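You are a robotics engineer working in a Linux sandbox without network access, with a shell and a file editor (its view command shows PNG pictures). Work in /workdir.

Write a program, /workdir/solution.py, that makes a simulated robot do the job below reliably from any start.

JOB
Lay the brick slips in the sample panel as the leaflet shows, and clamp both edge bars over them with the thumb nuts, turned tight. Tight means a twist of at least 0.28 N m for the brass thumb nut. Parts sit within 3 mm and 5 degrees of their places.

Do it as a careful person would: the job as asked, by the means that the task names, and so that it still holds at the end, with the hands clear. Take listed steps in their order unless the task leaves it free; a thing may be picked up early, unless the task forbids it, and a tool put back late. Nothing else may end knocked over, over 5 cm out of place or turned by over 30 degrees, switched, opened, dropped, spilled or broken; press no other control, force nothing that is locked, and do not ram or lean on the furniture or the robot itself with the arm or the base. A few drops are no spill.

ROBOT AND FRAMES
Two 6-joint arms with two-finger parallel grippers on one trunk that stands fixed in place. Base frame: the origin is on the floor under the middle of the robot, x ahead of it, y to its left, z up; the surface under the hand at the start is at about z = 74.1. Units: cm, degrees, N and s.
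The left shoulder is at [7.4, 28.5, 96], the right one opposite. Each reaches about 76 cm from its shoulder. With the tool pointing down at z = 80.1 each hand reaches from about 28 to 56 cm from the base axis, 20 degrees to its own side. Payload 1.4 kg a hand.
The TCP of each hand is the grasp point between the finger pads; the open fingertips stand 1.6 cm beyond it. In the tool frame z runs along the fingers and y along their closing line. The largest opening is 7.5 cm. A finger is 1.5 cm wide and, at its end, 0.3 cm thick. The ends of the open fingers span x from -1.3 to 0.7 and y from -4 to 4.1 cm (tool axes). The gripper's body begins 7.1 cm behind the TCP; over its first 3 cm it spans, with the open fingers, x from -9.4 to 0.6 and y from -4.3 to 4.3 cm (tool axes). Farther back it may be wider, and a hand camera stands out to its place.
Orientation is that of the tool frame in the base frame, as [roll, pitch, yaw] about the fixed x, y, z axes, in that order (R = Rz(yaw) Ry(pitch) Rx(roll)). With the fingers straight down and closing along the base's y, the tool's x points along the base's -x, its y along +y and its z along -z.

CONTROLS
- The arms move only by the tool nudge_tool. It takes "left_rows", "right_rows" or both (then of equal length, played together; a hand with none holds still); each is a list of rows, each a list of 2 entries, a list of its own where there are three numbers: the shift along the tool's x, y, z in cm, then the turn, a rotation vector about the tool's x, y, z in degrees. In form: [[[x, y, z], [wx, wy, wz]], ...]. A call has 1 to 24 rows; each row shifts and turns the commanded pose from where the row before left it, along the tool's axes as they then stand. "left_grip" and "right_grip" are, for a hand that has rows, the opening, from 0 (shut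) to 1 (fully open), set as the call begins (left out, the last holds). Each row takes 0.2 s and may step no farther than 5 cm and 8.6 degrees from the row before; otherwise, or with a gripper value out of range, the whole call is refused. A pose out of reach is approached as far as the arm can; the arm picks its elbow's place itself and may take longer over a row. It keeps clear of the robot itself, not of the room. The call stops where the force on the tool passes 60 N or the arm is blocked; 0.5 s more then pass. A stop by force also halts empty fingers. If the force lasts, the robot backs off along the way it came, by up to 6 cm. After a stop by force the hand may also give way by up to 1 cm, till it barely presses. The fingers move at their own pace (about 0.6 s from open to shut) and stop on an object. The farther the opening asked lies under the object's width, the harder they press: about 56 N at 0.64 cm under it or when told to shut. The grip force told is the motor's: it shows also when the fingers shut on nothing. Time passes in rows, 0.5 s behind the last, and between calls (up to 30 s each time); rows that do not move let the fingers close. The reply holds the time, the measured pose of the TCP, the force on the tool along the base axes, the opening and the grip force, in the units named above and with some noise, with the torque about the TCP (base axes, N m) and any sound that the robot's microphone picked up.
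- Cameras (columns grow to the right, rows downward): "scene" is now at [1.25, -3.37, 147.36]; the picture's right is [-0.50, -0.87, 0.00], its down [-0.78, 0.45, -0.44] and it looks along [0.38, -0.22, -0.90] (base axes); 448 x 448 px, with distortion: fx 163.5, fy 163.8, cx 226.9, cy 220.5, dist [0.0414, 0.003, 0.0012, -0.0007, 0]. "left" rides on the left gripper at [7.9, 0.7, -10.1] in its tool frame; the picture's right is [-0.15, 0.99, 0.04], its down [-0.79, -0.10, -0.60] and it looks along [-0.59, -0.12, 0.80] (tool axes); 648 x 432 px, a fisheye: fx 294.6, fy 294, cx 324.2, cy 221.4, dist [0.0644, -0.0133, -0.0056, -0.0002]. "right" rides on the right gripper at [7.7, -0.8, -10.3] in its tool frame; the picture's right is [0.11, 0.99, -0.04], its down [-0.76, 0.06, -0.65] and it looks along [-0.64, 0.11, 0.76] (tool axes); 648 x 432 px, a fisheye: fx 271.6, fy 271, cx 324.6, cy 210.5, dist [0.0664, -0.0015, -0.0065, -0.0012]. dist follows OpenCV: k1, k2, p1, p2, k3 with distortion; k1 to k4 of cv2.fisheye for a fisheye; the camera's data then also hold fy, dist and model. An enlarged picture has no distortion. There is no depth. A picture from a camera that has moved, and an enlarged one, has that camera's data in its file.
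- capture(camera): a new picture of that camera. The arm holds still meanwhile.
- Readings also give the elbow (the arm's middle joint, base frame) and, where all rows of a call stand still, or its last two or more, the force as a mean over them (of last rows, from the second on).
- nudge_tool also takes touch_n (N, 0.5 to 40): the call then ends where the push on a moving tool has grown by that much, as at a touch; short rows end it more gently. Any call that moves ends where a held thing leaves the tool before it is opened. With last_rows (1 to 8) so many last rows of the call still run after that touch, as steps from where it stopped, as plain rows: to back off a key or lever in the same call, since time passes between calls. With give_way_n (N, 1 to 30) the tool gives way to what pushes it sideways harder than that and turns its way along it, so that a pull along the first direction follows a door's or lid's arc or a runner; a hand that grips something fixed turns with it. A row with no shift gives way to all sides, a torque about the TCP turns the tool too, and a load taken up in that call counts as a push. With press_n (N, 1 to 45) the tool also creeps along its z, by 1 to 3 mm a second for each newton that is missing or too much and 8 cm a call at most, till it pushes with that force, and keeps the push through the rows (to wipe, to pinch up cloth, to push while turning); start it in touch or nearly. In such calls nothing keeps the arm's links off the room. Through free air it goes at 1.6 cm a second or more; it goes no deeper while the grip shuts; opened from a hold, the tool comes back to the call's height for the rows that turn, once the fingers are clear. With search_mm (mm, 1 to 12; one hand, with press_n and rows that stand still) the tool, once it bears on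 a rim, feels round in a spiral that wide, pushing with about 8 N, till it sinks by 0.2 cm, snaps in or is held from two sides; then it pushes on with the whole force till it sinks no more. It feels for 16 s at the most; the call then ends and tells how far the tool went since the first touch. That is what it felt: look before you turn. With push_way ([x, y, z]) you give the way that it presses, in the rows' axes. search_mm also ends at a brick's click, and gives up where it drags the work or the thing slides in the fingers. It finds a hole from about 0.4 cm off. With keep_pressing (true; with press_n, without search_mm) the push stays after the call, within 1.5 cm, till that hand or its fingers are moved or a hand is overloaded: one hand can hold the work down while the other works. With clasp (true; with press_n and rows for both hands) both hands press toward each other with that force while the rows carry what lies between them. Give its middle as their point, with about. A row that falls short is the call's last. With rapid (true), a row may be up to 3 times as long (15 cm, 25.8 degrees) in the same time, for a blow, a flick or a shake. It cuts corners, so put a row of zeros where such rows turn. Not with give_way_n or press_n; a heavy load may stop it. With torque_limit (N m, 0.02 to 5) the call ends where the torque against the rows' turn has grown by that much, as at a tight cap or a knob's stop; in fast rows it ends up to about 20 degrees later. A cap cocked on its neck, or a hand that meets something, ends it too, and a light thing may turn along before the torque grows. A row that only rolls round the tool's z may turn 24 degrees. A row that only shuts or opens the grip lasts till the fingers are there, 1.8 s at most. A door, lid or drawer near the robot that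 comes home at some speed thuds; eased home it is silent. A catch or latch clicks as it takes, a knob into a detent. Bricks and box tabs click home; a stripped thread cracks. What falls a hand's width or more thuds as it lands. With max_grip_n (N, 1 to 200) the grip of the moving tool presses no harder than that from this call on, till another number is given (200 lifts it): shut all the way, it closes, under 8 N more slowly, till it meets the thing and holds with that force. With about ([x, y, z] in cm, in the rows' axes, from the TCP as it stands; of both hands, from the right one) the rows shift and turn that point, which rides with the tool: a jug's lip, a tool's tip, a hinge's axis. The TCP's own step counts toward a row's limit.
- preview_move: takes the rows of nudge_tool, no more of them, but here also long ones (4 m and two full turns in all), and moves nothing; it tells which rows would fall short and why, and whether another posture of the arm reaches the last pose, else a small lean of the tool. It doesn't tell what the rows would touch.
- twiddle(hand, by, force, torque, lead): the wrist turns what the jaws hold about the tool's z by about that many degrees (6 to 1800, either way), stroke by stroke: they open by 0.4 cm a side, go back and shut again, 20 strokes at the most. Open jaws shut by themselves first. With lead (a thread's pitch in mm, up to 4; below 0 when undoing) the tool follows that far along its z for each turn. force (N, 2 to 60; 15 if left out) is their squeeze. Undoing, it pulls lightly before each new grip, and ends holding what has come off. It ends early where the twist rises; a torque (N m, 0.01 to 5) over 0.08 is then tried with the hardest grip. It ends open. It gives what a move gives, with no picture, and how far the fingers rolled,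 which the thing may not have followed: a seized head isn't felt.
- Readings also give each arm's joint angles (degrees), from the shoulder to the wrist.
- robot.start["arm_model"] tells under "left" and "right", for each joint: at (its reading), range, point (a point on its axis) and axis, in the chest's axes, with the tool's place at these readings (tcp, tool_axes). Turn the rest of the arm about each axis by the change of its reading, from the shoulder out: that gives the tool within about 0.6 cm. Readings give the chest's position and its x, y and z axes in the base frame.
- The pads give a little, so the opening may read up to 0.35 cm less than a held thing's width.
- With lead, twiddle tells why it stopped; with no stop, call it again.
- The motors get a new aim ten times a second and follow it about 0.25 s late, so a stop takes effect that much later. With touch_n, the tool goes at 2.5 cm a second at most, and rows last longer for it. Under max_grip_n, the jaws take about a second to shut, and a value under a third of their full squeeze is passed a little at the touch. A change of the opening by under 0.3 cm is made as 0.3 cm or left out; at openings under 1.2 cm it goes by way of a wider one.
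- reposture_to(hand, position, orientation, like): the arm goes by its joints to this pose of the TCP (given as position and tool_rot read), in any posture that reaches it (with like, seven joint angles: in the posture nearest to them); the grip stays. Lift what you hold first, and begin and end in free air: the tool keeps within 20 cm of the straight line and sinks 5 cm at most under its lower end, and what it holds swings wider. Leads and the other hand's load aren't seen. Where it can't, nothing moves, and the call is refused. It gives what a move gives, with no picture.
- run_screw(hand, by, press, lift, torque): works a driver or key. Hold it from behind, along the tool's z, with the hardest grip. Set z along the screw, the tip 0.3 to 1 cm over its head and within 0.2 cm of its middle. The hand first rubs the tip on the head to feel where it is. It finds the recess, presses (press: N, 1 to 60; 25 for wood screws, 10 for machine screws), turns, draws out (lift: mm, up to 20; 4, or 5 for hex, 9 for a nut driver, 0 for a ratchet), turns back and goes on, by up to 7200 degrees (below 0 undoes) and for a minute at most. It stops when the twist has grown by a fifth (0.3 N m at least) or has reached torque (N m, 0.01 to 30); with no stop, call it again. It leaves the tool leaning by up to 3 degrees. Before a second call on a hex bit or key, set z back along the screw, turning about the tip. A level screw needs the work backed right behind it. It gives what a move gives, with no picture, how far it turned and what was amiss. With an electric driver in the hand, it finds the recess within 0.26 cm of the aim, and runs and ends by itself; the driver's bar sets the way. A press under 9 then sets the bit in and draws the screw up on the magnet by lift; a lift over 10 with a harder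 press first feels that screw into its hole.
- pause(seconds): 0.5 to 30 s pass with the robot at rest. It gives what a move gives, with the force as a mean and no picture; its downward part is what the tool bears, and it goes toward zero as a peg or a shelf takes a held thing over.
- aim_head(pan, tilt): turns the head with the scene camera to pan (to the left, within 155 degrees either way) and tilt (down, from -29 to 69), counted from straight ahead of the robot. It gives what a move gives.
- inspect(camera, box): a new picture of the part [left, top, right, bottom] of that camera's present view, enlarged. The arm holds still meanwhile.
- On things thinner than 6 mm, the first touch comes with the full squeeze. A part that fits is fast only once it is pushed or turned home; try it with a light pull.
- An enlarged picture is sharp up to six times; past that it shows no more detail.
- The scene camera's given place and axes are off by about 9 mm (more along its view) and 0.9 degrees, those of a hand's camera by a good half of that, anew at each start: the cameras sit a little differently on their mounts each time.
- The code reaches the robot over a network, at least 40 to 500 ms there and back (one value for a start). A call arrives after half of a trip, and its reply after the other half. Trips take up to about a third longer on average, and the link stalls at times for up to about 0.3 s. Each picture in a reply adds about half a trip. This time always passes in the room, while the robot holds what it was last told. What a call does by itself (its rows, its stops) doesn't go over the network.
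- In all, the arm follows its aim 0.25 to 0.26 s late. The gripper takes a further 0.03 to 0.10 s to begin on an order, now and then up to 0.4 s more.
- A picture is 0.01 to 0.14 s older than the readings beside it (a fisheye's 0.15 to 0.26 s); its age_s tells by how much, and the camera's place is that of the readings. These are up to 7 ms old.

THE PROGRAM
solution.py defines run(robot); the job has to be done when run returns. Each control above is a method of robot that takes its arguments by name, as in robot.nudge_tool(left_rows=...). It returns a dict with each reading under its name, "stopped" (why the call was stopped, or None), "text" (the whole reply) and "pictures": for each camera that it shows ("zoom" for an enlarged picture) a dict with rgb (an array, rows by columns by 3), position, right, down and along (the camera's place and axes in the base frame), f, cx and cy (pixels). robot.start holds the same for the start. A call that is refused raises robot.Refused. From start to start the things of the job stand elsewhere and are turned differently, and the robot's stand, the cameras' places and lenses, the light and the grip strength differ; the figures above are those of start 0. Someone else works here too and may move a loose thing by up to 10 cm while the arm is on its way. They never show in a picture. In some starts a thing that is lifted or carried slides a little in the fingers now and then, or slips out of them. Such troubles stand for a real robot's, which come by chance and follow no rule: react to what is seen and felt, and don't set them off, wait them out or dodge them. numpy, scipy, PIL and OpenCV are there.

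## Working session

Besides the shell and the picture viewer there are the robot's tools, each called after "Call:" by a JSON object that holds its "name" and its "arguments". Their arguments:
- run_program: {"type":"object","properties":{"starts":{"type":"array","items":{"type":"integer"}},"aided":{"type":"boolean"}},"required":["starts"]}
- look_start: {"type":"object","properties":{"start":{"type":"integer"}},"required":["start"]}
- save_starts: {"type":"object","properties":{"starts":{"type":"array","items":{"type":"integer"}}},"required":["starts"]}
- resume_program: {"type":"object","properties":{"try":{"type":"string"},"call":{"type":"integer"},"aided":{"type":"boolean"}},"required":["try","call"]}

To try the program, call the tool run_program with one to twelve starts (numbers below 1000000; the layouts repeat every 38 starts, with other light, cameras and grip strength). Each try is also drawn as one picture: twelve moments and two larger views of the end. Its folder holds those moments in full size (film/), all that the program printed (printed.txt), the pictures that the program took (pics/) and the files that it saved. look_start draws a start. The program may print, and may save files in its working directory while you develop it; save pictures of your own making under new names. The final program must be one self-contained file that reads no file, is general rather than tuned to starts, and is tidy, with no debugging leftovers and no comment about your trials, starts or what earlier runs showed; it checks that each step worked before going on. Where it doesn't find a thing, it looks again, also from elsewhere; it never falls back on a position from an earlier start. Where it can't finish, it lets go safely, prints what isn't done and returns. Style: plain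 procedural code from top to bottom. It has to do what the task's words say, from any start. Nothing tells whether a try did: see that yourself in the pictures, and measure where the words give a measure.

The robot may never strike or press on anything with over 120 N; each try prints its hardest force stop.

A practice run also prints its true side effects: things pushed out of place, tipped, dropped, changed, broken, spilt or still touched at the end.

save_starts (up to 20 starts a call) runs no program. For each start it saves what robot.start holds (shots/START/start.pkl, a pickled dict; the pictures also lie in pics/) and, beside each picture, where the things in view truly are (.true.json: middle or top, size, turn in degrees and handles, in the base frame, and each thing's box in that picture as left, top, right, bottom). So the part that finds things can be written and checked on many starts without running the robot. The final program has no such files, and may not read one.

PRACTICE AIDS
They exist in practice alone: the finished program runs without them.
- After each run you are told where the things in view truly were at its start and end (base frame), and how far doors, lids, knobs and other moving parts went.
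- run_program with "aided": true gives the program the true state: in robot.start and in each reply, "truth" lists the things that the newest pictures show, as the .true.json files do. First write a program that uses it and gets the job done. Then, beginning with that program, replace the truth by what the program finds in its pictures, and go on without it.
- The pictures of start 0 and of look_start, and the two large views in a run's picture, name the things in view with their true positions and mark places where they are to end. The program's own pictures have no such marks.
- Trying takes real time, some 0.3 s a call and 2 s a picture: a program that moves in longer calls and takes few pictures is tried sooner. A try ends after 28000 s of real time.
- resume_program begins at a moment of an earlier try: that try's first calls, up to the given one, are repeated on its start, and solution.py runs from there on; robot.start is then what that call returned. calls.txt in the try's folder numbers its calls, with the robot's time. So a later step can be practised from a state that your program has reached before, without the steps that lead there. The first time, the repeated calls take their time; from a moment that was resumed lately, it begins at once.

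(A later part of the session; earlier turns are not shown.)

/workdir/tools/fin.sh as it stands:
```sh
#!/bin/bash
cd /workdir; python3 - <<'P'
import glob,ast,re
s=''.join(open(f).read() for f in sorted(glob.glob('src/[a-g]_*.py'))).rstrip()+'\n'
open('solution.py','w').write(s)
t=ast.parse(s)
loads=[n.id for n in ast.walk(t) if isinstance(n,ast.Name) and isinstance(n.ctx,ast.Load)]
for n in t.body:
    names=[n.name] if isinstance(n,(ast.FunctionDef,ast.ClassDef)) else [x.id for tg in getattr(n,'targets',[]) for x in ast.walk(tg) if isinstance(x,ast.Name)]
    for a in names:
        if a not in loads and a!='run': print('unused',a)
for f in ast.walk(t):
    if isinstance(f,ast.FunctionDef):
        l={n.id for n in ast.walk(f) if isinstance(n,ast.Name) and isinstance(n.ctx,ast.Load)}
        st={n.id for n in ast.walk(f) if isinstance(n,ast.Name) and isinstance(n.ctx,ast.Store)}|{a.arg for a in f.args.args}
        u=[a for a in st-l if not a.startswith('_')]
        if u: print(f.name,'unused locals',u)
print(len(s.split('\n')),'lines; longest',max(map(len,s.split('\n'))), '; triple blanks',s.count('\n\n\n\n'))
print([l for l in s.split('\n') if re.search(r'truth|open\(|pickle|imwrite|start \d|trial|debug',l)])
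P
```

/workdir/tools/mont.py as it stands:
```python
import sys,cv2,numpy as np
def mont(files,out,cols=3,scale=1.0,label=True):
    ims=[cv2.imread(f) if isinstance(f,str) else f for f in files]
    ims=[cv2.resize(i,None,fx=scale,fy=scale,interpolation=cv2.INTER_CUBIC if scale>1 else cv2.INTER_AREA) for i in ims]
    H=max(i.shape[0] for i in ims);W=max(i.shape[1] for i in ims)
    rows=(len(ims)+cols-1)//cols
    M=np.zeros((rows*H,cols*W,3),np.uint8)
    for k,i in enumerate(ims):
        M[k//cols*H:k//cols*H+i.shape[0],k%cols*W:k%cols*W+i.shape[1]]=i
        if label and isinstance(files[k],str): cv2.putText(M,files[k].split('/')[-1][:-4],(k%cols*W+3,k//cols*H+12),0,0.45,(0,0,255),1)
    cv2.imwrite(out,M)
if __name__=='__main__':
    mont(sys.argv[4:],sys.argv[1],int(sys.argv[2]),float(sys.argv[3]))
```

```bash
cd /workdir/runs && a=061_start1007/pics; b=061_start1009/pics; c=061_start1005/pics; python3 /workdir/tools/mont.py /tmp/a.png 5 0.5 $a/440_right.png $a/443_right.png $a/445_right.png $a/448_right.png $a/460_right.png $b/708_left.png $b/710_left.png $b/712_left.png $b/716_left.png $b/728_left.png $b/731_left.png $b/733_left.png $b/740_left.png $b/751_left.png $b/756_left.png $b/763_left.png $b/765_left.png $c/683_left.png $c/685_left.png $c/794_right.png
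```

```text
(no output)
```

View /tmp/a.png

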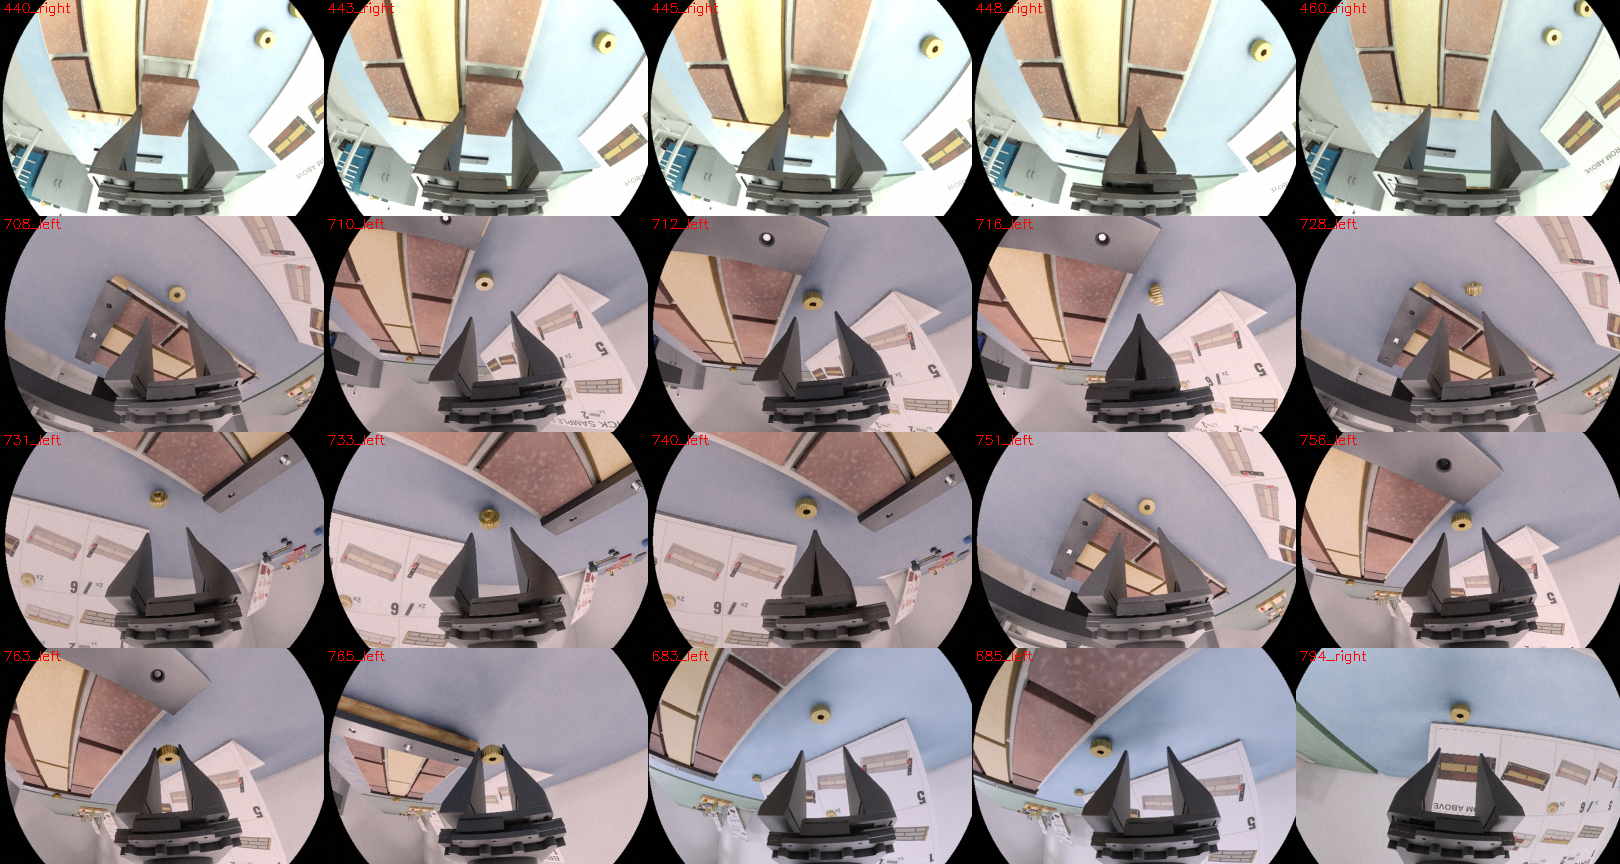

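```bash
cd /workdir && tools/fin.sh && cp solution.py ends/final_v2.py && diff ends/final_v1.py solution.py | grep -c '^>'
```

```text
1909 lines; longest 157 ; triple blanks 0
[]
11
```

Call:
{"name": "run_program", "arguments": {"starts": [1010,1011,1012,1013,1014,1015,1016,1017,1018,1019,1020,1021]}}

```text
start 1010: the program ran to its end; ended at 1610 s after 791 calls; force stops 0; side effects: none; picture: runs/064_start1010/film.png
truly, at the start (base frame, cm): sample panel middle [47.3, -13.9, 75.7], turned -94.0 degrees; yellow brick slip middle [42.0, 22.9, 74.2], turned -5.0 degrees; yellow brick slip middle [35.7, -54.5, 74.2], turned 176.0 degrees; red brick slip middle [36.2, -44.6, 74.2], turned 172.0 degrees; red brick slip middle [43.1, 14.5, 74.2], turned 179.0 degrees; brown half slip middle [58.6, 31.2, 74.2], turned 108.0 degrees; brown half slip middle [39.0, 33.1, 74.2], turned 153.0 degrees; brown half slip middle [56.0, -44.0, 74.2], turned 80.0 degrees; brown half slip middle [63.5, -59.0, 74.2], turned -4.0 degrees; edge bar middle [31.4, 0.0, 73.9], turned -1.0 degrees; edge bar middle [30.9, -22.7, 73.9], turned -6.0 degrees; brass thumb nut middle [60.4, 23.4, 74.2], turned 167.0 degrees; brass thumb nut middle [68.0, -43.7, 74.2], turned 103.0 degrees
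truly, at the end (base frame, cm): sample panel middle [47.2, -13.8, 75.7], turned -94.0 degrees; yellow brick slip middle [48.0, -3.5, 75.4], turned -94.0 degrees; yellow brick slip middle [46.5, -24.1, 75.4], turned -94.0 degrees; red brick slip middle [40.5, -13.3, 75.4], turned -94.0 degrees; red brick slip middle [54.1, -14.4, 75.4], turned -94.0 degrees; brown half slip middle [55.2, 1.2, 75.4], turned 86.0 degrees; brown half slip middle [41.5, 2.2, 75.4], turned 86.0 degrees; brown half slip middle [39.4, -29.0, 75.4], turned 86.0 degrees; brown half slip middle [53.0, -29.8, 75.4], turned 86.0 degrees; edge bar middle [48.7, 7.7, 76.7], turned 86.0 degrees; edge bar middle [45.8, -35.3, 76.7], turned -94.0 degrees; brass thumb nut middle [48.8, 7.7, 78.0], turned 49.0 degrees; brass thumb nut middle [45.7, -35.4, 78.0], turned -18.0 degrees
The panel is laid and both thumb nuts are tight.

start 1011: the program ran to its end; ended at 1194 s after 681 calls; force stops 0; side effects: none; picture: runs/064_start1011/film.png
truly, at the start (base frame, cm): sample panel middle [39.4, -18.1, 76.9], turned -92.0 degrees; yellow brick slip middle [33.0, -59.4, 75.4], turned -178.0 degrees; yellow brick slip middle [30.4, -49.8, 75.4], turned 8.0 degrees; red brick slip middle [39.3, 13.1, 75.4], turned 6.0 degrees; red brick slip middle [36.0, 26.9, 75.4], turned -143.0 degrees; brown half slip middle [62.6, 16.4, 75.4], turned 33.0 degrees; brown half slip middle [63.3, 27.4, 75.4], turned 27.0 degrees; brown half slip middle [49.8, -49.0, 75.4], turned -155.0 degrees; brown half slip middle [58.6, -62.2, 75.4], turned -96.0 degrees; edge bar middle [23.5, -2.8, 75.1], turned 5.0 degrees; edge bar middle [23.2, -27.6, 75.1], turned -9.0 degrees; brass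 thumb nut middle [53.5, -27.3, 75.4], turned 58.0 degrees; brass thumb nut middle [54.9, -35.5, 75.4], turned 141.0 degrees
truly, at the end (base frame, cm): sample panel middle [39.4, -18.1, 76.9], turned -92.0 degrees; yellow brick slip middle [38.9, -28.9, 76.6], turned -92.0 degrees; yellow brick slip middle [39.8, -7.4, 76.6], turned 87.0 degrees; red brick slip middle [46.5, -18.5, 76.6], turned 87.0 degrees; red brick slip middle [32.3, -17.8, 76.6], turned 87.0 degrees; brown half slip middle [47.2, -2.2, 76.6], turned -93.0 degrees; brown half slip middle [33.1, -1.6, 76.6], turned -93.0 degrees; brown half slip middle [45.7, -34.5, 76.6], turned 88.0 degrees; brown half slip middle [31.6, -33.9, 76.6], turned -93.0 degrees; edge bar middle [40.3, 4.3, 77.9], turned 88.0 degrees; edge bar middle [38.4, -40.4, 77.9], turned -92.0 degrees; brass thumb nut middle [38.4, -40.4, 79.2], turned -154.0 degrees; brass thumb nut middle [40.4, 4.2, 79.2], turned -167.0 degrees; cross screwdriver middle [31.8, 56.6, 76.2], turned 76.0 degrees
The panel is laid and both thumb nuts are tight.

start 1012: the program ran to its end; ended at 1220 s after 735 calls; force stops 0; side effects: none; picture: runs/064_start1012/film.png
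truly, at the start (base frame, cm): sample panel middle [39.9, -27.8, 76.1], turned -96.0 degrees; yellow brick slip middle [37.2, 1.9, 74.6], turned 178.0 degrees; yellow brick slip middle [44.0, -57.0, 74.6], turned -7.0 degrees; red brick slip middle [49.6, 19.5, 74.6], turned 88.0 degrees; red brick slip middle [26.3, -66.0, 74.6], turned -15.0 degrees; brown half slip middle [59.5, 4.4, 74.6], turned -83.0 degrees; brown half slip middle [33.3, 14.3, 74.6], turned -106.0 degrees; brown half slip middle [64.3, -68.3, 74.6], turned -62.0 degrees; brown half slip middle [52.4, -69.1, 74.6], turned -172.0 degrees; edge bar middle [26.4, -12.8, 74.4], turned -5.0 degrees; edge bar middle [24.5, -35.3, 74.4], turned -8.0 degrees; brass thumb nut middle [58.4, -7.1, 74.6], turned 70.0 degrees; brass thumb nut middle [53.6, -35.9, 74.6], turned -74.0 degrees; fence nut middle [48.8, 34.6, 74.7], turned -37.0 degrees; cross screwdriver middle [33.7, 45.9, 75.4], turned 44.0 degrees
truly, at the end (base frame, cm): sample panel middle [39.8, -27.8, 76.1], turned -96.0 degrees; yellow brick slip middle [38.8, -38.2, 75.9], turned 84.0 degrees; yellow brick slip middle [40.9, -17.4, 75.9], turned 84.0 degrees; red brick slip middle [33.1, -27.0, 75.9], turned -96.0 degrees; red brick slip middle [46.7, -28.4, 75.9], turned 84.0 degrees; brown half slip middle [48.3, -13.0, 75.9], turned -96.0 degrees; brown half slip middle [34.7, -11.6, 75.9], turned -96.0 degrees; brown half slip middle [31.4, -42.6, 75.9], turned -96.0 degrees; brown half slip middle [45.1, -43.9, 75.9], turned 84.0 degrees; edge bar middle [37.6, -49.2, 77.1], turned -96.0 degrees; edge bar middle [42.1, -6.3, 77.1], turned -96.0 degrees; brass thumb nut middle [42.1, -6.3, 78.4], turned 87.0 degrees;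 brass thumb nut middle [37.6, -49.2, 78.4], turned -66.0 degrees; cross screwdriver middle [33.7, 45.9, 75.4], turned 44.0 degrees
The panel is laid and both thumb nuts are tight.

start 1013: the program ran to its end; ended at 1471 s after 757 calls; force stops 0; side effects: none; picture: runs/064_start1013/film.png
truly, at the start (base frame, cm): sample panel middle [44.7, -20.5, 76.5], turned -93.0 degrees; yellow brick slip middle [38.3, 26.3, 74.9], turned 87.0 degrees; yellow brick slip middle [35.9, -50.3, 74.9], turned 3.0 degrees; red brick slip middle [40.6, 10.3, 74.9], turned -1.0 degrees; red brick slip middle [38.6, -62.7, 74.9], turned 1.0 degrees; brown half slip middle [67.2, 7.6, 74.9], turned 138.0 degrees; brown half slip middle [50.6, 27.6, 74.9], turned 114.0 degrees; brown half slip middle [63.7, -54.5, 74.9], turned -90.0 degrees; brown half slip middle [53.3, -53.2, 74.9], turned -169.0 degrees; edge bar middle [30.1, -5.1, 74.6], turned -2.0 degrees; edge bar middle [28.6, -32.7, 74.6], turned -4.0 degrees; brass thumb nut middle [61.9, -7.6, 74.9], turned 124.0 degrees; brass thumb nut middle [59.3, -26.2, 74.9], turned 140.0 degrees
truly, at the end (base frame, cm): sample panel middle [44.7, -20.5, 76.5], turned -93.0 degrees; yellow brick slip middle [45.3, -9.8, 76.2], turned 87.0 degrees; yellow brick slip middle [44.3, -31.4, 76.2], turned 88.0 degrees; red brick slip middle [37.6, -20.2, 76.2], turned 88.0 degrees; red brick slip middle [51.8, -20.9, 76.2], turned 87.0 degrees; brown half slip middle [52.6, -4.7, 76.2], turned 87.0 degrees; brown half slip middle [38.4, -4.0, 76.2], turned 87.0 degrees; brown half slip middle [36.9, -36.5, 76.2], turned -93.0 degrees; brown half slip middle [51.0, -37.0, 76.2], turned 87.0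 degrees; edge bar middle [43.7, -43.0, 77.5], turned -93.0 degrees; edge bar middle [45.7, 1.9, 77.5], turned 87.0 degrees; brass thumb nut middle [45.8, 2.0, 78.8], turned -31.0 degrees; brass thumb nut middle [43.7, -43.0, 78.8], turned -80.0 degrees; cross screwdriver middle [39.9, 59.2, 75.6], turned 38.0 degrees
A step failed: the thumb nut is not where it was.
The panel is laid and both thumb nuts are tight.

start 1014: the program ran to its end; ended at 1287 s after 722 calls; force stops 0; side effects: none; picture: runs/064_start1014/film.png
truly, at the start (base frame, cm): sample panel middle [45.9, -4.8, 76.8], turned -96.0 degrees; yellow brick slip middle [40.5, 44.6, 75.3], turned -121.0 degrees; yellow brick slip middle [47.5, 25.2, 75.3], turned 1.0 degrees; red brick slip middle [35.6, -33.4, 75.3], turned -5.0 degrees; red brick slip middle [40.3, -50.5, 75.3], turned -94.0 degrees; brown half slip middle [67.0, 23.6, 75.3], turned -165.0 degrees; brown half slip middle [56.1, 40.6, 75.3], turned -54.0 degrees; brown half slip middle [68.2, -37.7, 75.3], turned -166.0 degrees; brown half slip middle [55.1, -45.8, 75.3], turned 0.0 degrees; edge bar middle [32.1, 13.4, 75.0], turned 0.0 degrees; edge bar middle [29.1, -16.2, 75.0], turned -6.0 degrees; brass thumb nut middle [61.2, -7.1, 75.3], turned 90.0 degrees; brass thumb nut middle [74.2, -42.5, 75.3], turned -53.0 degrees
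truly, at the end (base frame, cm): sample panel middle [45.9, -4.8, 76.8], turned -96.0 degrees; yellow brick slip middle [46.8, 5.9, 76.5], turned 84.0 degrees; yellow brick slip middle [44.8, -15.3, 76.5], turned -96.0 degrees; red brick slip middle [52.9, -5.4, 76.5], turned 84.0 degrees; red brick slip middle [38.9, -4.0, 76.5], turned 84.0 degrees; brown half slip middle [54.4, 10.5, 76.5], turned 84.0 degrees; brown half slip middle [40.4, 11.9, 76.5], turned 84.0 degrees; brown half slip middle [37.4, -20.1, 76.5], turned -96.0 degrees; brown half slip middle [51.2, -21.3, 76.5], turned 84.0 degrees; edge bar middle [48.0, 17.2, 77.8], turned 84.0 degrees; edge bar middle [43.8, -26.8, 77.8], turned -95.0 degrees; brass thumb nut middle [43.7, -26.8, 79.1], turned 122.0 degrees; brass thumb nut middle [48.0, 17.2, 79.1], turned -23.0 degrees
The panel is laid and both thumb nuts are tight.

start 1015: the program ran to its end; ended at 3233 s after 1157 calls; force stops 0; side effects: none; picture: runs/064_start1015/film.png
truly, at the start (base frame, cm): sample panel middle [38.6, -20.0, 77.2], turned -91.0 degrees; yellow brick slip middle [29.2, 24.3, 75.7], turned -87.0 degrees; yellow brick slip middle [28.6, -52.7, 75.7], turned 3.0 degrees; red brick slip middle [32.0, 9.5, 75.7], turned 4.0 degrees; red brick slip middle [30.6, -64.0, 75.7], turned -5.0 degrees; brown half slip middle [50.8, 27.5, 75.7], turned -159.0 degrees; brown half slip middle [48.9, 15.2, 75.7], turned -149.0 degrees; brown half slip middle [56.9, -47.0, 75.7], turned -46.0 degrees; brown half slip middle [54.9, -58.5, 75.7], turned 15.0 degrees; edge bar middle [23.2, -7.4, 75.5], turned 1.0 degrees; edge bar middle [21.4, -31.7, 75.5], turned -5.0 degrees; brass thumb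 nut middle [54.1, 6.7, 75.7], turned 130.0 degrees; brass thumb nut middle [44.6, -47.7, 75.7], turned 138.0 degrees; leaflet middle [62.7, -18.7, 88.0], turned -91.0 degrees
truly, at the end (base frame, cm): sample panel middle [38.6, -20.0, 77.2], turned -91.0 degrees; yellow brick slip middle [38.8, -9.5, 77.0], turned -91.0 degrees; yellow brick slip middle [38.5, -30.6, 77.0], turned 89.0 degrees; red brick slip middle [31.8, -19.9, 77.0], turned 89.0 degrees; red brick slip middle [45.6, -20.0, 77.0], turned 89.0 degrees; brown half slip middle [45.8, -4.1, 77.0], turned 89.0 degrees; brown half slip middle [31.9, -4.0, 77.0], turned 89.0 degrees; brown half slip middle [45.3, -36.0, 77.0], turned -91.0 degrees; brown half slip middle [31.4, -35.7, 77.0], turned -91.0 degrees; edge bar middle [38.9, 2.0, 78.3], turned 89.0 degrees; edge bar middle [38.4, -41.9, 78.3], turned -91.0 degrees; brass thumb nut middle [39.0, 2.0, 79.6], turned -94.0 degrees; brass thumb nut middle [38.3, -42.0, 79.6], turned 99.0 degrees; cross screwdriver middle [30.8, 57.3, 76.4], turned 119.0 degrees; fence nut middle [40.9, 50.0, 75.8], turned -93.0 degrees
A step failed: no loose half slip is in sight.
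A step failed: no loose half slip is in sight.
A step failed: no loose half slip is in sight.
A step failed: no loose half slip is in sight.
A step failed: no loose half slip is in sight.
The panel is laid and both thumb nuts are tight.

start 1016: the program ran to its end; ended at 1298 s after 711 calls; force stops 0; side effects: none; picture: runs/064_start1016/film.png
truly, at the start (base frame, cm): sample panel middle [38.6, -23.7, 76.7], turned -83.0 degrees; yellow brick slip middle [21.6, 24.2, 75.1], turned 71.0 degrees; yellow brick slip middle [33.7, -54.1, 75.1], turned 4.0 degrees; red brick slip middle [27.7, 5.7, 75.1], turned 4.0 degrees; red brick slip middle [37.7, -64.2, 75.1], turned 22.0 degrees; brown half slip middle [60.4, 4.4, 75.1], turned 47.0 degrees; brown half slip middle [43.3, 29.2, 75.1], turned -42.0 degrees; brown half slip middle [58.6, -49.2, 75.1], turned -172.0 degrees; brown half slip middle [58.8, -64.7, 75.1], turned 38.0 degrees; edge bar middle [22.0, -13.4, 74.9], turned 6.0 degrees; edge bar middle [25.4, -36.8, 74.9], turned 7.0 degrees; brass thumb nut middle [58.7, -23.1, 75.2], turned 22.0 degrees; brass thumb nut middle [58.5, -34.6, 75.2], turned -128.0 degrees; fence nut middle [35.3, 37.7, 75.1], turned -79.0 degrees; handle knob middle [46.7, 39.7, 76.8], turned -72.0 degrees; fence nut middle [32.8, 45.1, 75.1], turned -120.0 degrees
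truly, at the end (base frame, cm): sample panel middle [38.6, -23.7, 76.7], turned -83.0 degrees; yellow brick slip middle [37.4, -13.1, 76.4], turned -83.0 degrees; yellow brick slip middle [39.8, -34.2, 76.4], turned -83.0 degrees; red brick slip middle [45.5, -23.0, 76.4], turned 97.0 degrees; red brick slip middle [31.7, -24.5, 76.4], turned 97.0 degrees; brown half slip middle [47.4, -38.6, 76.4], turned -83.0 degrees; brown half slip middle [29.9, -8.7, 76.4], turned -83.0 degrees; brown half slip middle [33.6, -40.2, 76.4], turned 97.0 degrees; brown half slip middle [43.7, -7.0, 76.4], turned -83.0 degrees; edge bar middle [36.0, -1.8, 77.7], turned -83.0 degrees; edge bar middle [41.2, -45.6, 77.7], turned 97.0 degrees; brass thumb nut middle [36.1, -1.8, 79.0], turned -8.0 degrees; brass thumb nut middle [41.2, -45.6, 79.0], turned 130.0 degrees; cross screwdriver middle [20.6, 46.2, 75.8], turned 44.0 degrees; vial guard middle [12.8, 87.0, 75.0], turned 3.0 degrees; jig plate middle [27.4, 77.7, 75.9], turned -83.0 degrees
The panel is laid and both thumb nuts are tight.

start 1017: the program ran to its end; ended at 1276 s after 753 calls; force stops 0; side effects: none; picture: runs/064_start1017/film.png
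truly, at the start (base frame, cm): sample panel middle [46.6, -13.2, 75.7], turned -90.0 degrees; yellow brick slip middle [38.8, 32.8, 74.4], turned -110.0 degrees; yellow brick slip middle [41.1, -44.1, 74.4], turned 17.0 degrees; red brick slip middle [47.8, 16.1, 74.4], turned 9.0 degrees; red brick slip middle [42.4, -59.7, 74.4], turned -76.0 degrees; brown half slip middle [63.9, 22.0, 74.4], turned 105.0 degrees; brown half slip middle [58.2, 34.8, 74.4], turned -104.0 degrees; brown half slip middle [65.2, -43.3, 74.4], turned 24.0 degrees; brown half slip middle [69.2, -52.2, 74.4], turned -97.0 degrees; edge bar middle [30.7, -1.1, 74.1], turned -1.0 degrees; edge bar middle [32.2, -22.9, 74.1], turned 5.0 degrees; brass thumb nut middle [64.8, -18.7, 74.4], turned 165.0 degrees; brass thumb nut middle [61.1, -13.7, 74.4], turned 62.0 degrees
truly, at the end (base frame, cm): sample panel middle [46.6, -13.2, 75.7], turned -90.0 degrees; yellow brick slip middle [46.6, -3.5, 75.5], turned 90.0 degrees; yellow brick slip middle [46.7, -22.9, 75.5], turned 90.0 degrees; red brick slip middle [53.0, -13.3, 75.5], turned 90.0 degrees; red brick slip middle [40.2, -13.2, 75.5], turned 90.0 degrees; brown half slip middle [52.9, 1.1, 75.5], turned 90.0 degrees; brown half slip middle [40.3, 1.1, 75.5], turned -90.0 degrees; brown half slip middle [40.3, -27.7, 75.5], turned 90.0 degrees; brown half slip middle [52.9, -27.5, 75.5], turned 90.0 degrees; edge bar middle [46.5, 6.8, 76.7], turned 90.0 degrees; edge bar middle [46.7, -33.2, 76.7], turned -90.0 degrees; brass thumb nut middle [46.5, 6.7, 77.8], turned -24.0 degrees; brass thumb nut middle [46.7, -33.2, 77.8], turned 68.0 degrees; cross screwdriver middle [27.6, 57.9, 75.3], turned 84.0 degrees
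The panel is laid and both thumb nuts are tight.

start 1018: the program ran to its end; ended at 1256 s after 660 calls; force stops 0; side effects: none; picture: runs/064_start1018/film.png
truly, at the start (base frame, cm): sample panel middle [37.2, -15.1, 76.0], turned -87.0 degrees; yellow brick slip middle [23.0, -35.0, 74.7], turned -89.0 degrees; yellow brick slip middle [34.3, 10.9, 74.7], turned -178.0 degrees; red brick slip middle [32.5, -58.0, 74.7], turned 179.0 degrees; red brick slip middle [30.6, -49.7, 74.7], turned -3.0 degrees; brown half slip middle [54.4, 4.6, 74.7], turned -133.0 degrees; brown half slip middle [34.2, 23.8, 74.7], turned 4.0 degrees; brown half slip middle [69.6, -55.3, 74.7], turned -93.0 degrees; brown half slip middle [51.8, -51.6, 74.7], turned 67.0 degrees; edge bar middle [23.0, -5.9, 74.4], turned 1.0 degrees; edge bar middle [20.3, 31.0, 74.4], turned 7.0 degrees; brass thumb nut middle [55.0, -8.3, 74.7], turned 172.0 degrees; brass thumb nut middle [51.0, -37.0, 74.7], turned 15.0 degrees; leaflet middle [72.4, -21.8, 88.0], turned -90.0 degrees
truly, at the end (base frame, cm): sample panel middle [37.1, -15.1, 76.0], turned -87.0 degrees; yellow brick slip middle [37.6, -24.9, 75.8], turned -87.0 degrees; yellow brick slip middle [36.6, -5.4, 75.8], turned 93.0 degrees; red brick slip middle [30.7, -15.5, 75.8], turned -87.0 degrees; red brick slip middle [43.5, -14.8, 75.8], turned 93.0 degrees; brown half slip middle [44.2, -29.4, 75.8], turned 93.0 degrees; brown half slip middle [30.0, -0.9, 75.8], turned -87.0 degrees; brown half slip middle [42.7, -0.3, 75.8], turned 93.0 degrees; brown half slip middle [31.5, -30.1, 75.8], turned 93.0 degrees; edge bar middle [36.1, 5.0, 77.0], turned 93.0 degrees; edge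 bar middle [38.2, -35.3, 77.0], turned -87.0 degrees; brass thumb nut middle [36.1, 5.0, 78.2], turned 80.0 degrees; brass thumb nut middle [38.1, -35.3, 78.2], turned 73.0 degrees; cross screwdriver middle [20.8, 58.8, 75.6], turned 68.0 degrees; fence nut middle [37.4, 51.4, 74.7], turned -67.0 degrees; fence nut middle [37.0, 43.9, 74.7], turned -137.0 degrees
The panel is laid and both thumb nuts are tight.

start 1019: the program ran to its end; ended at 1615 s after 724 calls; force stops 0; side effects: none; picture: runs/064_start1019/film.png
truly, at the start (base frame, cm): sample panel middle [42.8, -13.4, 77.1], turned -89.0 degrees; yellow brick slip middle [34.4, 35.3, 75.6], turned -4.0 degrees; yellow brick slip middle [34.8, -42.8, 75.6], turned 4.0 degrees; red brick slip middle [35.0, 19.1, 75.6], turned -5.0 degrees; red brick slip middle [40.6, -62.2, 75.6], turned 99.0 degrees; brown half slip middle [57.5, 17.5, 75.6], turned -165.0 degrees; brown half slip middle [52.0, 28.9, 75.6], turned -136.0 degrees; brown half slip middle [53.3, -44.9, 75.6], turned 1.0 degrees; brown half slip middle [64.0, -52.3, 75.6], turned -107.0 degrees; edge bar middle [26.7, 0.2, 75.3], turned 3.0 degrees; edge bar middle [27.2, -24.5, 75.3], turned 1.0 degrees; brass thumb nut middle [57.8, -24.2, 75.6], turned -90.0 degrees; brass thumb nut middle [62.8, -32.4, 75.6], turned -73.0 degrees
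truly, at the end (base frame, cm): sample panel middle [42.9, -13.4, 77.1], turned -89.0 degrees; yellow brick slip middle [42.7, -2.7, 76.8], turned -89.0 degrees; yellow brick slip middle [42.9, -24.2, 76.8], turned 91.0 degrees; red brick slip middle [49.9, -13.3, 76.8], turned -89.0 degrees; red brick slip middle [35.8, -13.4, 76.8], turned -89.0 degrees; brown half slip middle [49.8, 2.9, 76.8], turned 91.0 degrees; brown half slip middle [35.6, 2.7, 76.8], turned 91.0 degrees; brown half slip middle [35.9, -29.7, 76.8], turned 91.0 degrees; brown half slip middle [50.0, -29.5, 76.8], turned -89.0 degrees; edge bar middle [43.1, -35.7, 78.1], turned -89.0 degrees; edge bar middle [42.7, 8.9, 78.1], turned 91.0 degrees; brass thumb nut middle [43.1, -35.8, 79.5], turned -172.0 degrees; brass thumb nut middle [42.6, 8.9, 79.5], turned -27.0 degrees; cross screwdriver middle [34.0, 61.7, 76.4], turned 77.0 degrees
A step failed: the red slip is not seen in its place.
The panel is laid and both thumb nuts are tight.

start 1020: the program ran to its end; ended at 1483 s after 733 calls; force stops 0; side effects: none; picture: runs/064_start1020/film.png
truly, at the start (base frame, cm): sample panel middle [34.6, -16.5, 77.0], turned -89.0 degrees; yellow brick slip middle [25.8, 14.8, 75.5], turned -19.0 degrees; yellow brick slip middle [27.7, -47.7, 75.5], turned -6.0 degrees; red brick slip middle [25.4, 31.2, 75.5], turned 75.0 degrees; red brick slip middle [40.3, -61.2, 75.5], turned -168.0 degrees; brown half slip middle [58.3, 10.4, 75.5], turned -47.0 degrees; brown half slip middle [55.7, 23.7, 75.5], turned 26.0 degrees; brown half slip middle [24.7, -60.0, 75.5], turned -93.0 degrees; brown half slip middle [47.2, -46.8, 75.5], turned 9.0 degrees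; edge bar middle [19.1, -3.2, 75.2], turned 2.0 degrees; edge bar middle [19.2, -28.7, 75.2], turned 8.0 degrees; brass thumb nut middle [48.3, -20.5, 75.5], turned 36.0 degrees; brass thumb nut middle [60.6, -43.9, 75.5], turned 167.0 degrees; fence nut middle [35.8, 45.3, 75.4], turned -139.0 degrees; leaflet middle [64.8, -17.1, 87.9], turned -85.0 degrees
truly, at the end (base frame, cm): sample panel middle [34.6, -16.5, 77.0], turned -89.0 degrees; yellow brick slip middle [34.3, -6.0, 76.7], turned -89.0 degrees; yellow brick slip middle [34.8, -27.0, 76.7], turned 91.0 degrees; red brick slip middle [41.5, -16.3, 76.7], turned -89.0 degrees; red brick slip middle [27.6, -16.7, 76.7], turned -89.0 degrees; brown half slip middle [27.4, -0.8, 76.7], turned -89.0 degrees; brown half slip middle [41.2, -0.4, 76.7], turned -89.0 degrees; brown half slip middle [41.9, -32.2, 76.7], turned -89.0 degrees; brown half slip middle [28.0, -32.5, 76.7], turned -88.0 degrees; edge bar middle [34.1, 5.5, 78.0], turned 91.0 degrees; edge bar middle [35.1, -38.4, 78.0], turned 91.0 degrees; brass thumb nut middle [35.0, -38.4, 79.3], turned -133.0 degrees; brass thumb nut middle [34.1, 5.5, 79.3], turned -47.0 degrees; cross screwdriver middle [21.8, 56.3, 76.3], turned 105.0 degrees; fence nut middle [35.8, 45.3, 75.4], turned -139.0 degrees; fence nut middle [37.3, 51.5, 75.4], turned -122.0 degrees
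The panel is laid and both thumb nuts are tight.

start 1021: the program ran to its end; ended at 1784 s after 938 calls; force stops 0; side effects: none; picture: runs/064_start1021/film.png
truly, at the start (base frame, cm): sample panel middle [46.7, -13.2, 75.2], turned -103.0 degrees; yellow brick slip middle [45.9, 30.9, 73.8], turned 91.0 degrees; yellow brick slip middle [35.9, -41.9, 73.8], turned -3.0 degrees; red brick slip middle [42.5, 14.7, 73.8], turned -6.0 degrees; red brick slip middle [33.1, -56.6, 73.8], turned 13.0 degrees; brown half slip middle [64.4, 15.2, 73.8], turned -63.0 degrees; brown half slip middle [63.7, -4.3, 73.8], turned 80.0 degrees; brown half slip middle [61.3, -31.1, 73.8], turned -86.0 degrees; brown half slip middle [49.5, -52.3, 73.8], turned 40.0 degrees; edge bar middle [30.3, -2.4, 73.6], turned -9.0 degrees; edge bar middle [29.7, -25.7, 73.6], turned -14.0 degrees; brass thumb nut middle [61.1, -16.2, 73.8], turned -80.0 degrees
truly, at the end (base frame, cm): sample panel middle [46.6, -13.2, 75.2], turned -103.0 degrees; yellow brick slip middle [48.8, -3.6, 75.0], turned 78.0 degrees; yellow brick slip middle [44.5, -22.8, 75.0], turned 78.0 degrees; red brick slip middle [53.0, -14.6, 75.0], turned 77.0 degrees; red brick slip middle [40.3, -11.8, 75.0], turned 77.0 degrees; brown half slip middle [43.5, 2.7, 75.0], turned -103.0 degrees; brown half slip middle [56.3, -0.1, 75.0], turned 77.0 degrees; brown half slip middle [37.1, -26.3, 75.0], turned -103.0 degrees; brown half slip middle [49.8, -29.1, 75.0], turned 77.0 degrees; edge bar middle [42.2, -33.3, 76.2], turned -103.0 degrees; edge bar middle [51.1, 6.9, 76.2], turned 78.0 degrees; brass thumb nut middle [42.1, -33.3, 77.4], turned -142.0 degrees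; brass thumb nut middle [51.1, 6.9, 77.4], turned -170.0 degrees; cross screwdriver middle [41.5, 55.2, 74.6], turned 12.0 degrees
The panel is laid and both thumb nuts are tight.
```

```bash
cd /workdir; ls; ls runs | tail -30; cmp solution.py ends/final_v2.py && echo same; cat runs/064_start1015/printed.txt | head -60; ls runs/064_start1015 runs/064_start1015/pics | head -150
```

```text
dev
ends
exp
layouts.txt
pics
runs
shots
solution.py
src
start0
tools
061_start1003
061_start1004
061_start1005
061_start1006
061_start1007
061_start1008
061_start1009
062_start1004
062_start313
062_start351
062_start358
062_start389
062_start396
063_start1001
063_start1002
063_start1005
063_start1007
063_start1009
064_start1010
064_start1011
064_start1012
064_start1013
064_start1014
064_start1015
064_start1016
064_start1017
064_start1018
064_start1019
064_start1020
064_start1021
same
A step failed: no loose half slip is in sight.
A step failed: no loose half slip is in sight.
A step failed: no loose half slip is in sight.
A step failed: no loose half slip is in sight.
A step failed: no loose half slip is in sight.
The panel is laid and both thumb nuts are tight.
runs/064_start1015:
calls.txt
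film
film.png
pics
printed.txt
solution.py

runs/064_start1015/pics:
000_left.json
000_left.png
000_right.json
000_right.png
000_scene.json
000_scene.png
009_zoom.json
009_zoom.png
011_zoom.json
011_zoom.png
012_zoom.json
012_zoom.png
013_zoom.json
013_zoom.png
014_zoom.json
014_zoom.png
016_zoom.json
016_zoom.png
017_zoom.json
017_zoom.png
018_zoom.json
018_zoom.png
023_left.json
023_left.png
024_left.json
024_left.png
027_left.json
027_left.png
029_left.json
029_left.png
032_left.json
032_left.png
034_left.json
034_left.png
037_left.json
037_left.png
040_left.json
040_left.png
048_right.json
048_right.png
049_right.json
049_right.png
052_right.json
052_right.png
054_right.json
054_right.png
057_right.json
057_right.png
059_right.json
059_right.png
062_right.json
062_right.png
064_right.json
064_right.png
067_right.json
067_right.png
072_right.json
072_right.png
075_right.json
075_right.png
082_zoom.json
082_zoom.png
084_zoom.json
084_zoom.png
085_zoom.json
085_zoom.png
086_zoom.json
086_zoom.png
090_right.json
090_right.png
094_right.json
094_right.png
098_right.json
098_right.png
1001_right.json
1001_right.png
1004_right.json
1004_right.png
1008_right.json
1008_right.png
1013_right.json
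1013_right.png
1021_right.json
1021_right.png
1024_right.json
1024_right.png
1027_zoom.json
1027_zoom.png
1028_zoom.json
1028_zoom.png
1029_zoom.json
1029_zoom.png
1030_zoom.json
1030_zoom.png
1033_right.json
1033_right.png
1035_right.json
1035_right.png
103_left.json
103_left.png
1042_right.json
1042_right.png
1045_right.json
1045_right.png
1049_right.json
1049_right.png
1053_right.json
1053_right.png
108_right.json
108_right.png
111_right.json
111_right.png
1130_zoom.json
1130_zoom.png
1131_zoom.json
1131_zoom.png
1132_zoom.json
1132_zoom.png
1133_zoom.json
1133_zoom.png
1136_left.json
1136_left.png
1139_left.json
1139_left.png
113_right.json
113_right.png
1145_left.json
1145_left.png
1147_left.json
1147_left.png
1150_left.json
1150_left.png
1153_left.json
1153_left.png
120_left.json
120_left.png
1229_zoom.json
1229_zoom.png
1230_zoom.json
1230_zoom.png
1231_zoom.json
```

```bash
cd /workdir; wc -l src/*; cat tools/seq.sh; cat tools/ends.py; cat tools/fin.sh
```

```text
  230 src/a_geom.py
  285 src/b_vision.py
  275 src/c_survey.py
  336 src/d_plan.py
  173 src/e_arm.py
  381 src/f_skills.py
  230 src/g_main.py
 1910 total
#!/bin/bash
ls /workdir/runs/$1/pics | grep png | sort -n | sed 's/.png//; s/_left/l/; s/_right/r/' | awk -v a=${2:-0} -v b=${3:-9999} '$1+0>=a && $1+0<=b {if($0~/zoom/){if(!z)printf "\n";z=1}else{z=0;printf "%s ",$0}}'; echo
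import sys,json,glob
exec(open('/workdir/src/a_geom.py').read())
for l in open('/workdir/ends/%s.txt'%sys.argv[1]):
    s,*r=l.split(); r=np.array([eval(x) for x in r],float); s=int(s)
    size=[t['size'] for f in glob.glob(f'/workdir/shots/{s%38}/pics/*.true.json') for t in json.load(open(f))['things'] if t['name']=='sample panel'][0]
    world['scale']=k=size[0]/45.2
    d=r[11]-r[12]; yaw=np.degrees(np.arctan2(d[1],d[0]))
    P=pose(r[0,:3]-(0,0,size[2]/2),(0,0,yaw)); out=[];ang=[]
    idx={'yellow slip':r[1:3],'red slip':r[3:5],'half slip':r[5:9],'edge bar':r[9:11],'thumb nut':r[11:13]}
    for i,(kind,_,turn) in enumerate(SEATS):
        e=length(apply(inv(P@seat_pose(i)),idx[kind][:,:3])-xyz(z=size_of(kind)[2]/2)); j=e.argmin(); out.append(10*e[j])
        if kind!='thumb nut': ang.append(abs((idx[kind][j,3]-yaw+90)%180-90))
    print(s,'mm',np.round(out,1),'max',round(max(out),1),'deg',round(max(ang),1))
#!/bin/bash
cd /workdir; python3 - <<'P'
import glob,ast,re
s=''.join(open(f).read() for f in sorted(glob.glob('src/[a-g]_*.py'))).rstrip()+'\n'
open('solution.py','w').write(s)
t=ast.parse(s)
loads=[n.id for n in ast.walk(t) if isinstance(n,ast.Name) and isinstance(n.ctx,ast.Load)]
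for n in t.body:
    names=[n.name] if isinstance(n,(ast.FunctionDef,ast.ClassDef)) else [x.id for tg in getattr(n,'targets',[]) for x in ast.walk(tg) if isinstance(x,ast.Name)]
    for a in names:
        if a not in loads and a!='run': print('unused',a)
for f in ast.walk(t):
    if isinstance(f,ast.FunctionDef):
        l={n.id for n in ast.walk(f) if isinstance(n,ast.Name) and isinstance(n.ctx,ast.Load)}
        st={n.id for n in ast.walk(f) if isinstance(n,ast.Name) and isinstance(n.ctx,ast.Store)}|{a.arg for a in f.args.args}
        u=[a for a in st-l if not a.startswith('_')]
        if u: print(f.name,'unused locals',u)
print(len(s.split('\n')),'lines; longest',max(map(len,s.split('\n'))), '; triple blanks',s.count('\n\n\n\n'))
print([l for l in s.split('\n') if re.search(r'truth|open\(|pickle|imwrite|start \d|trial|debug',l)])
P
```

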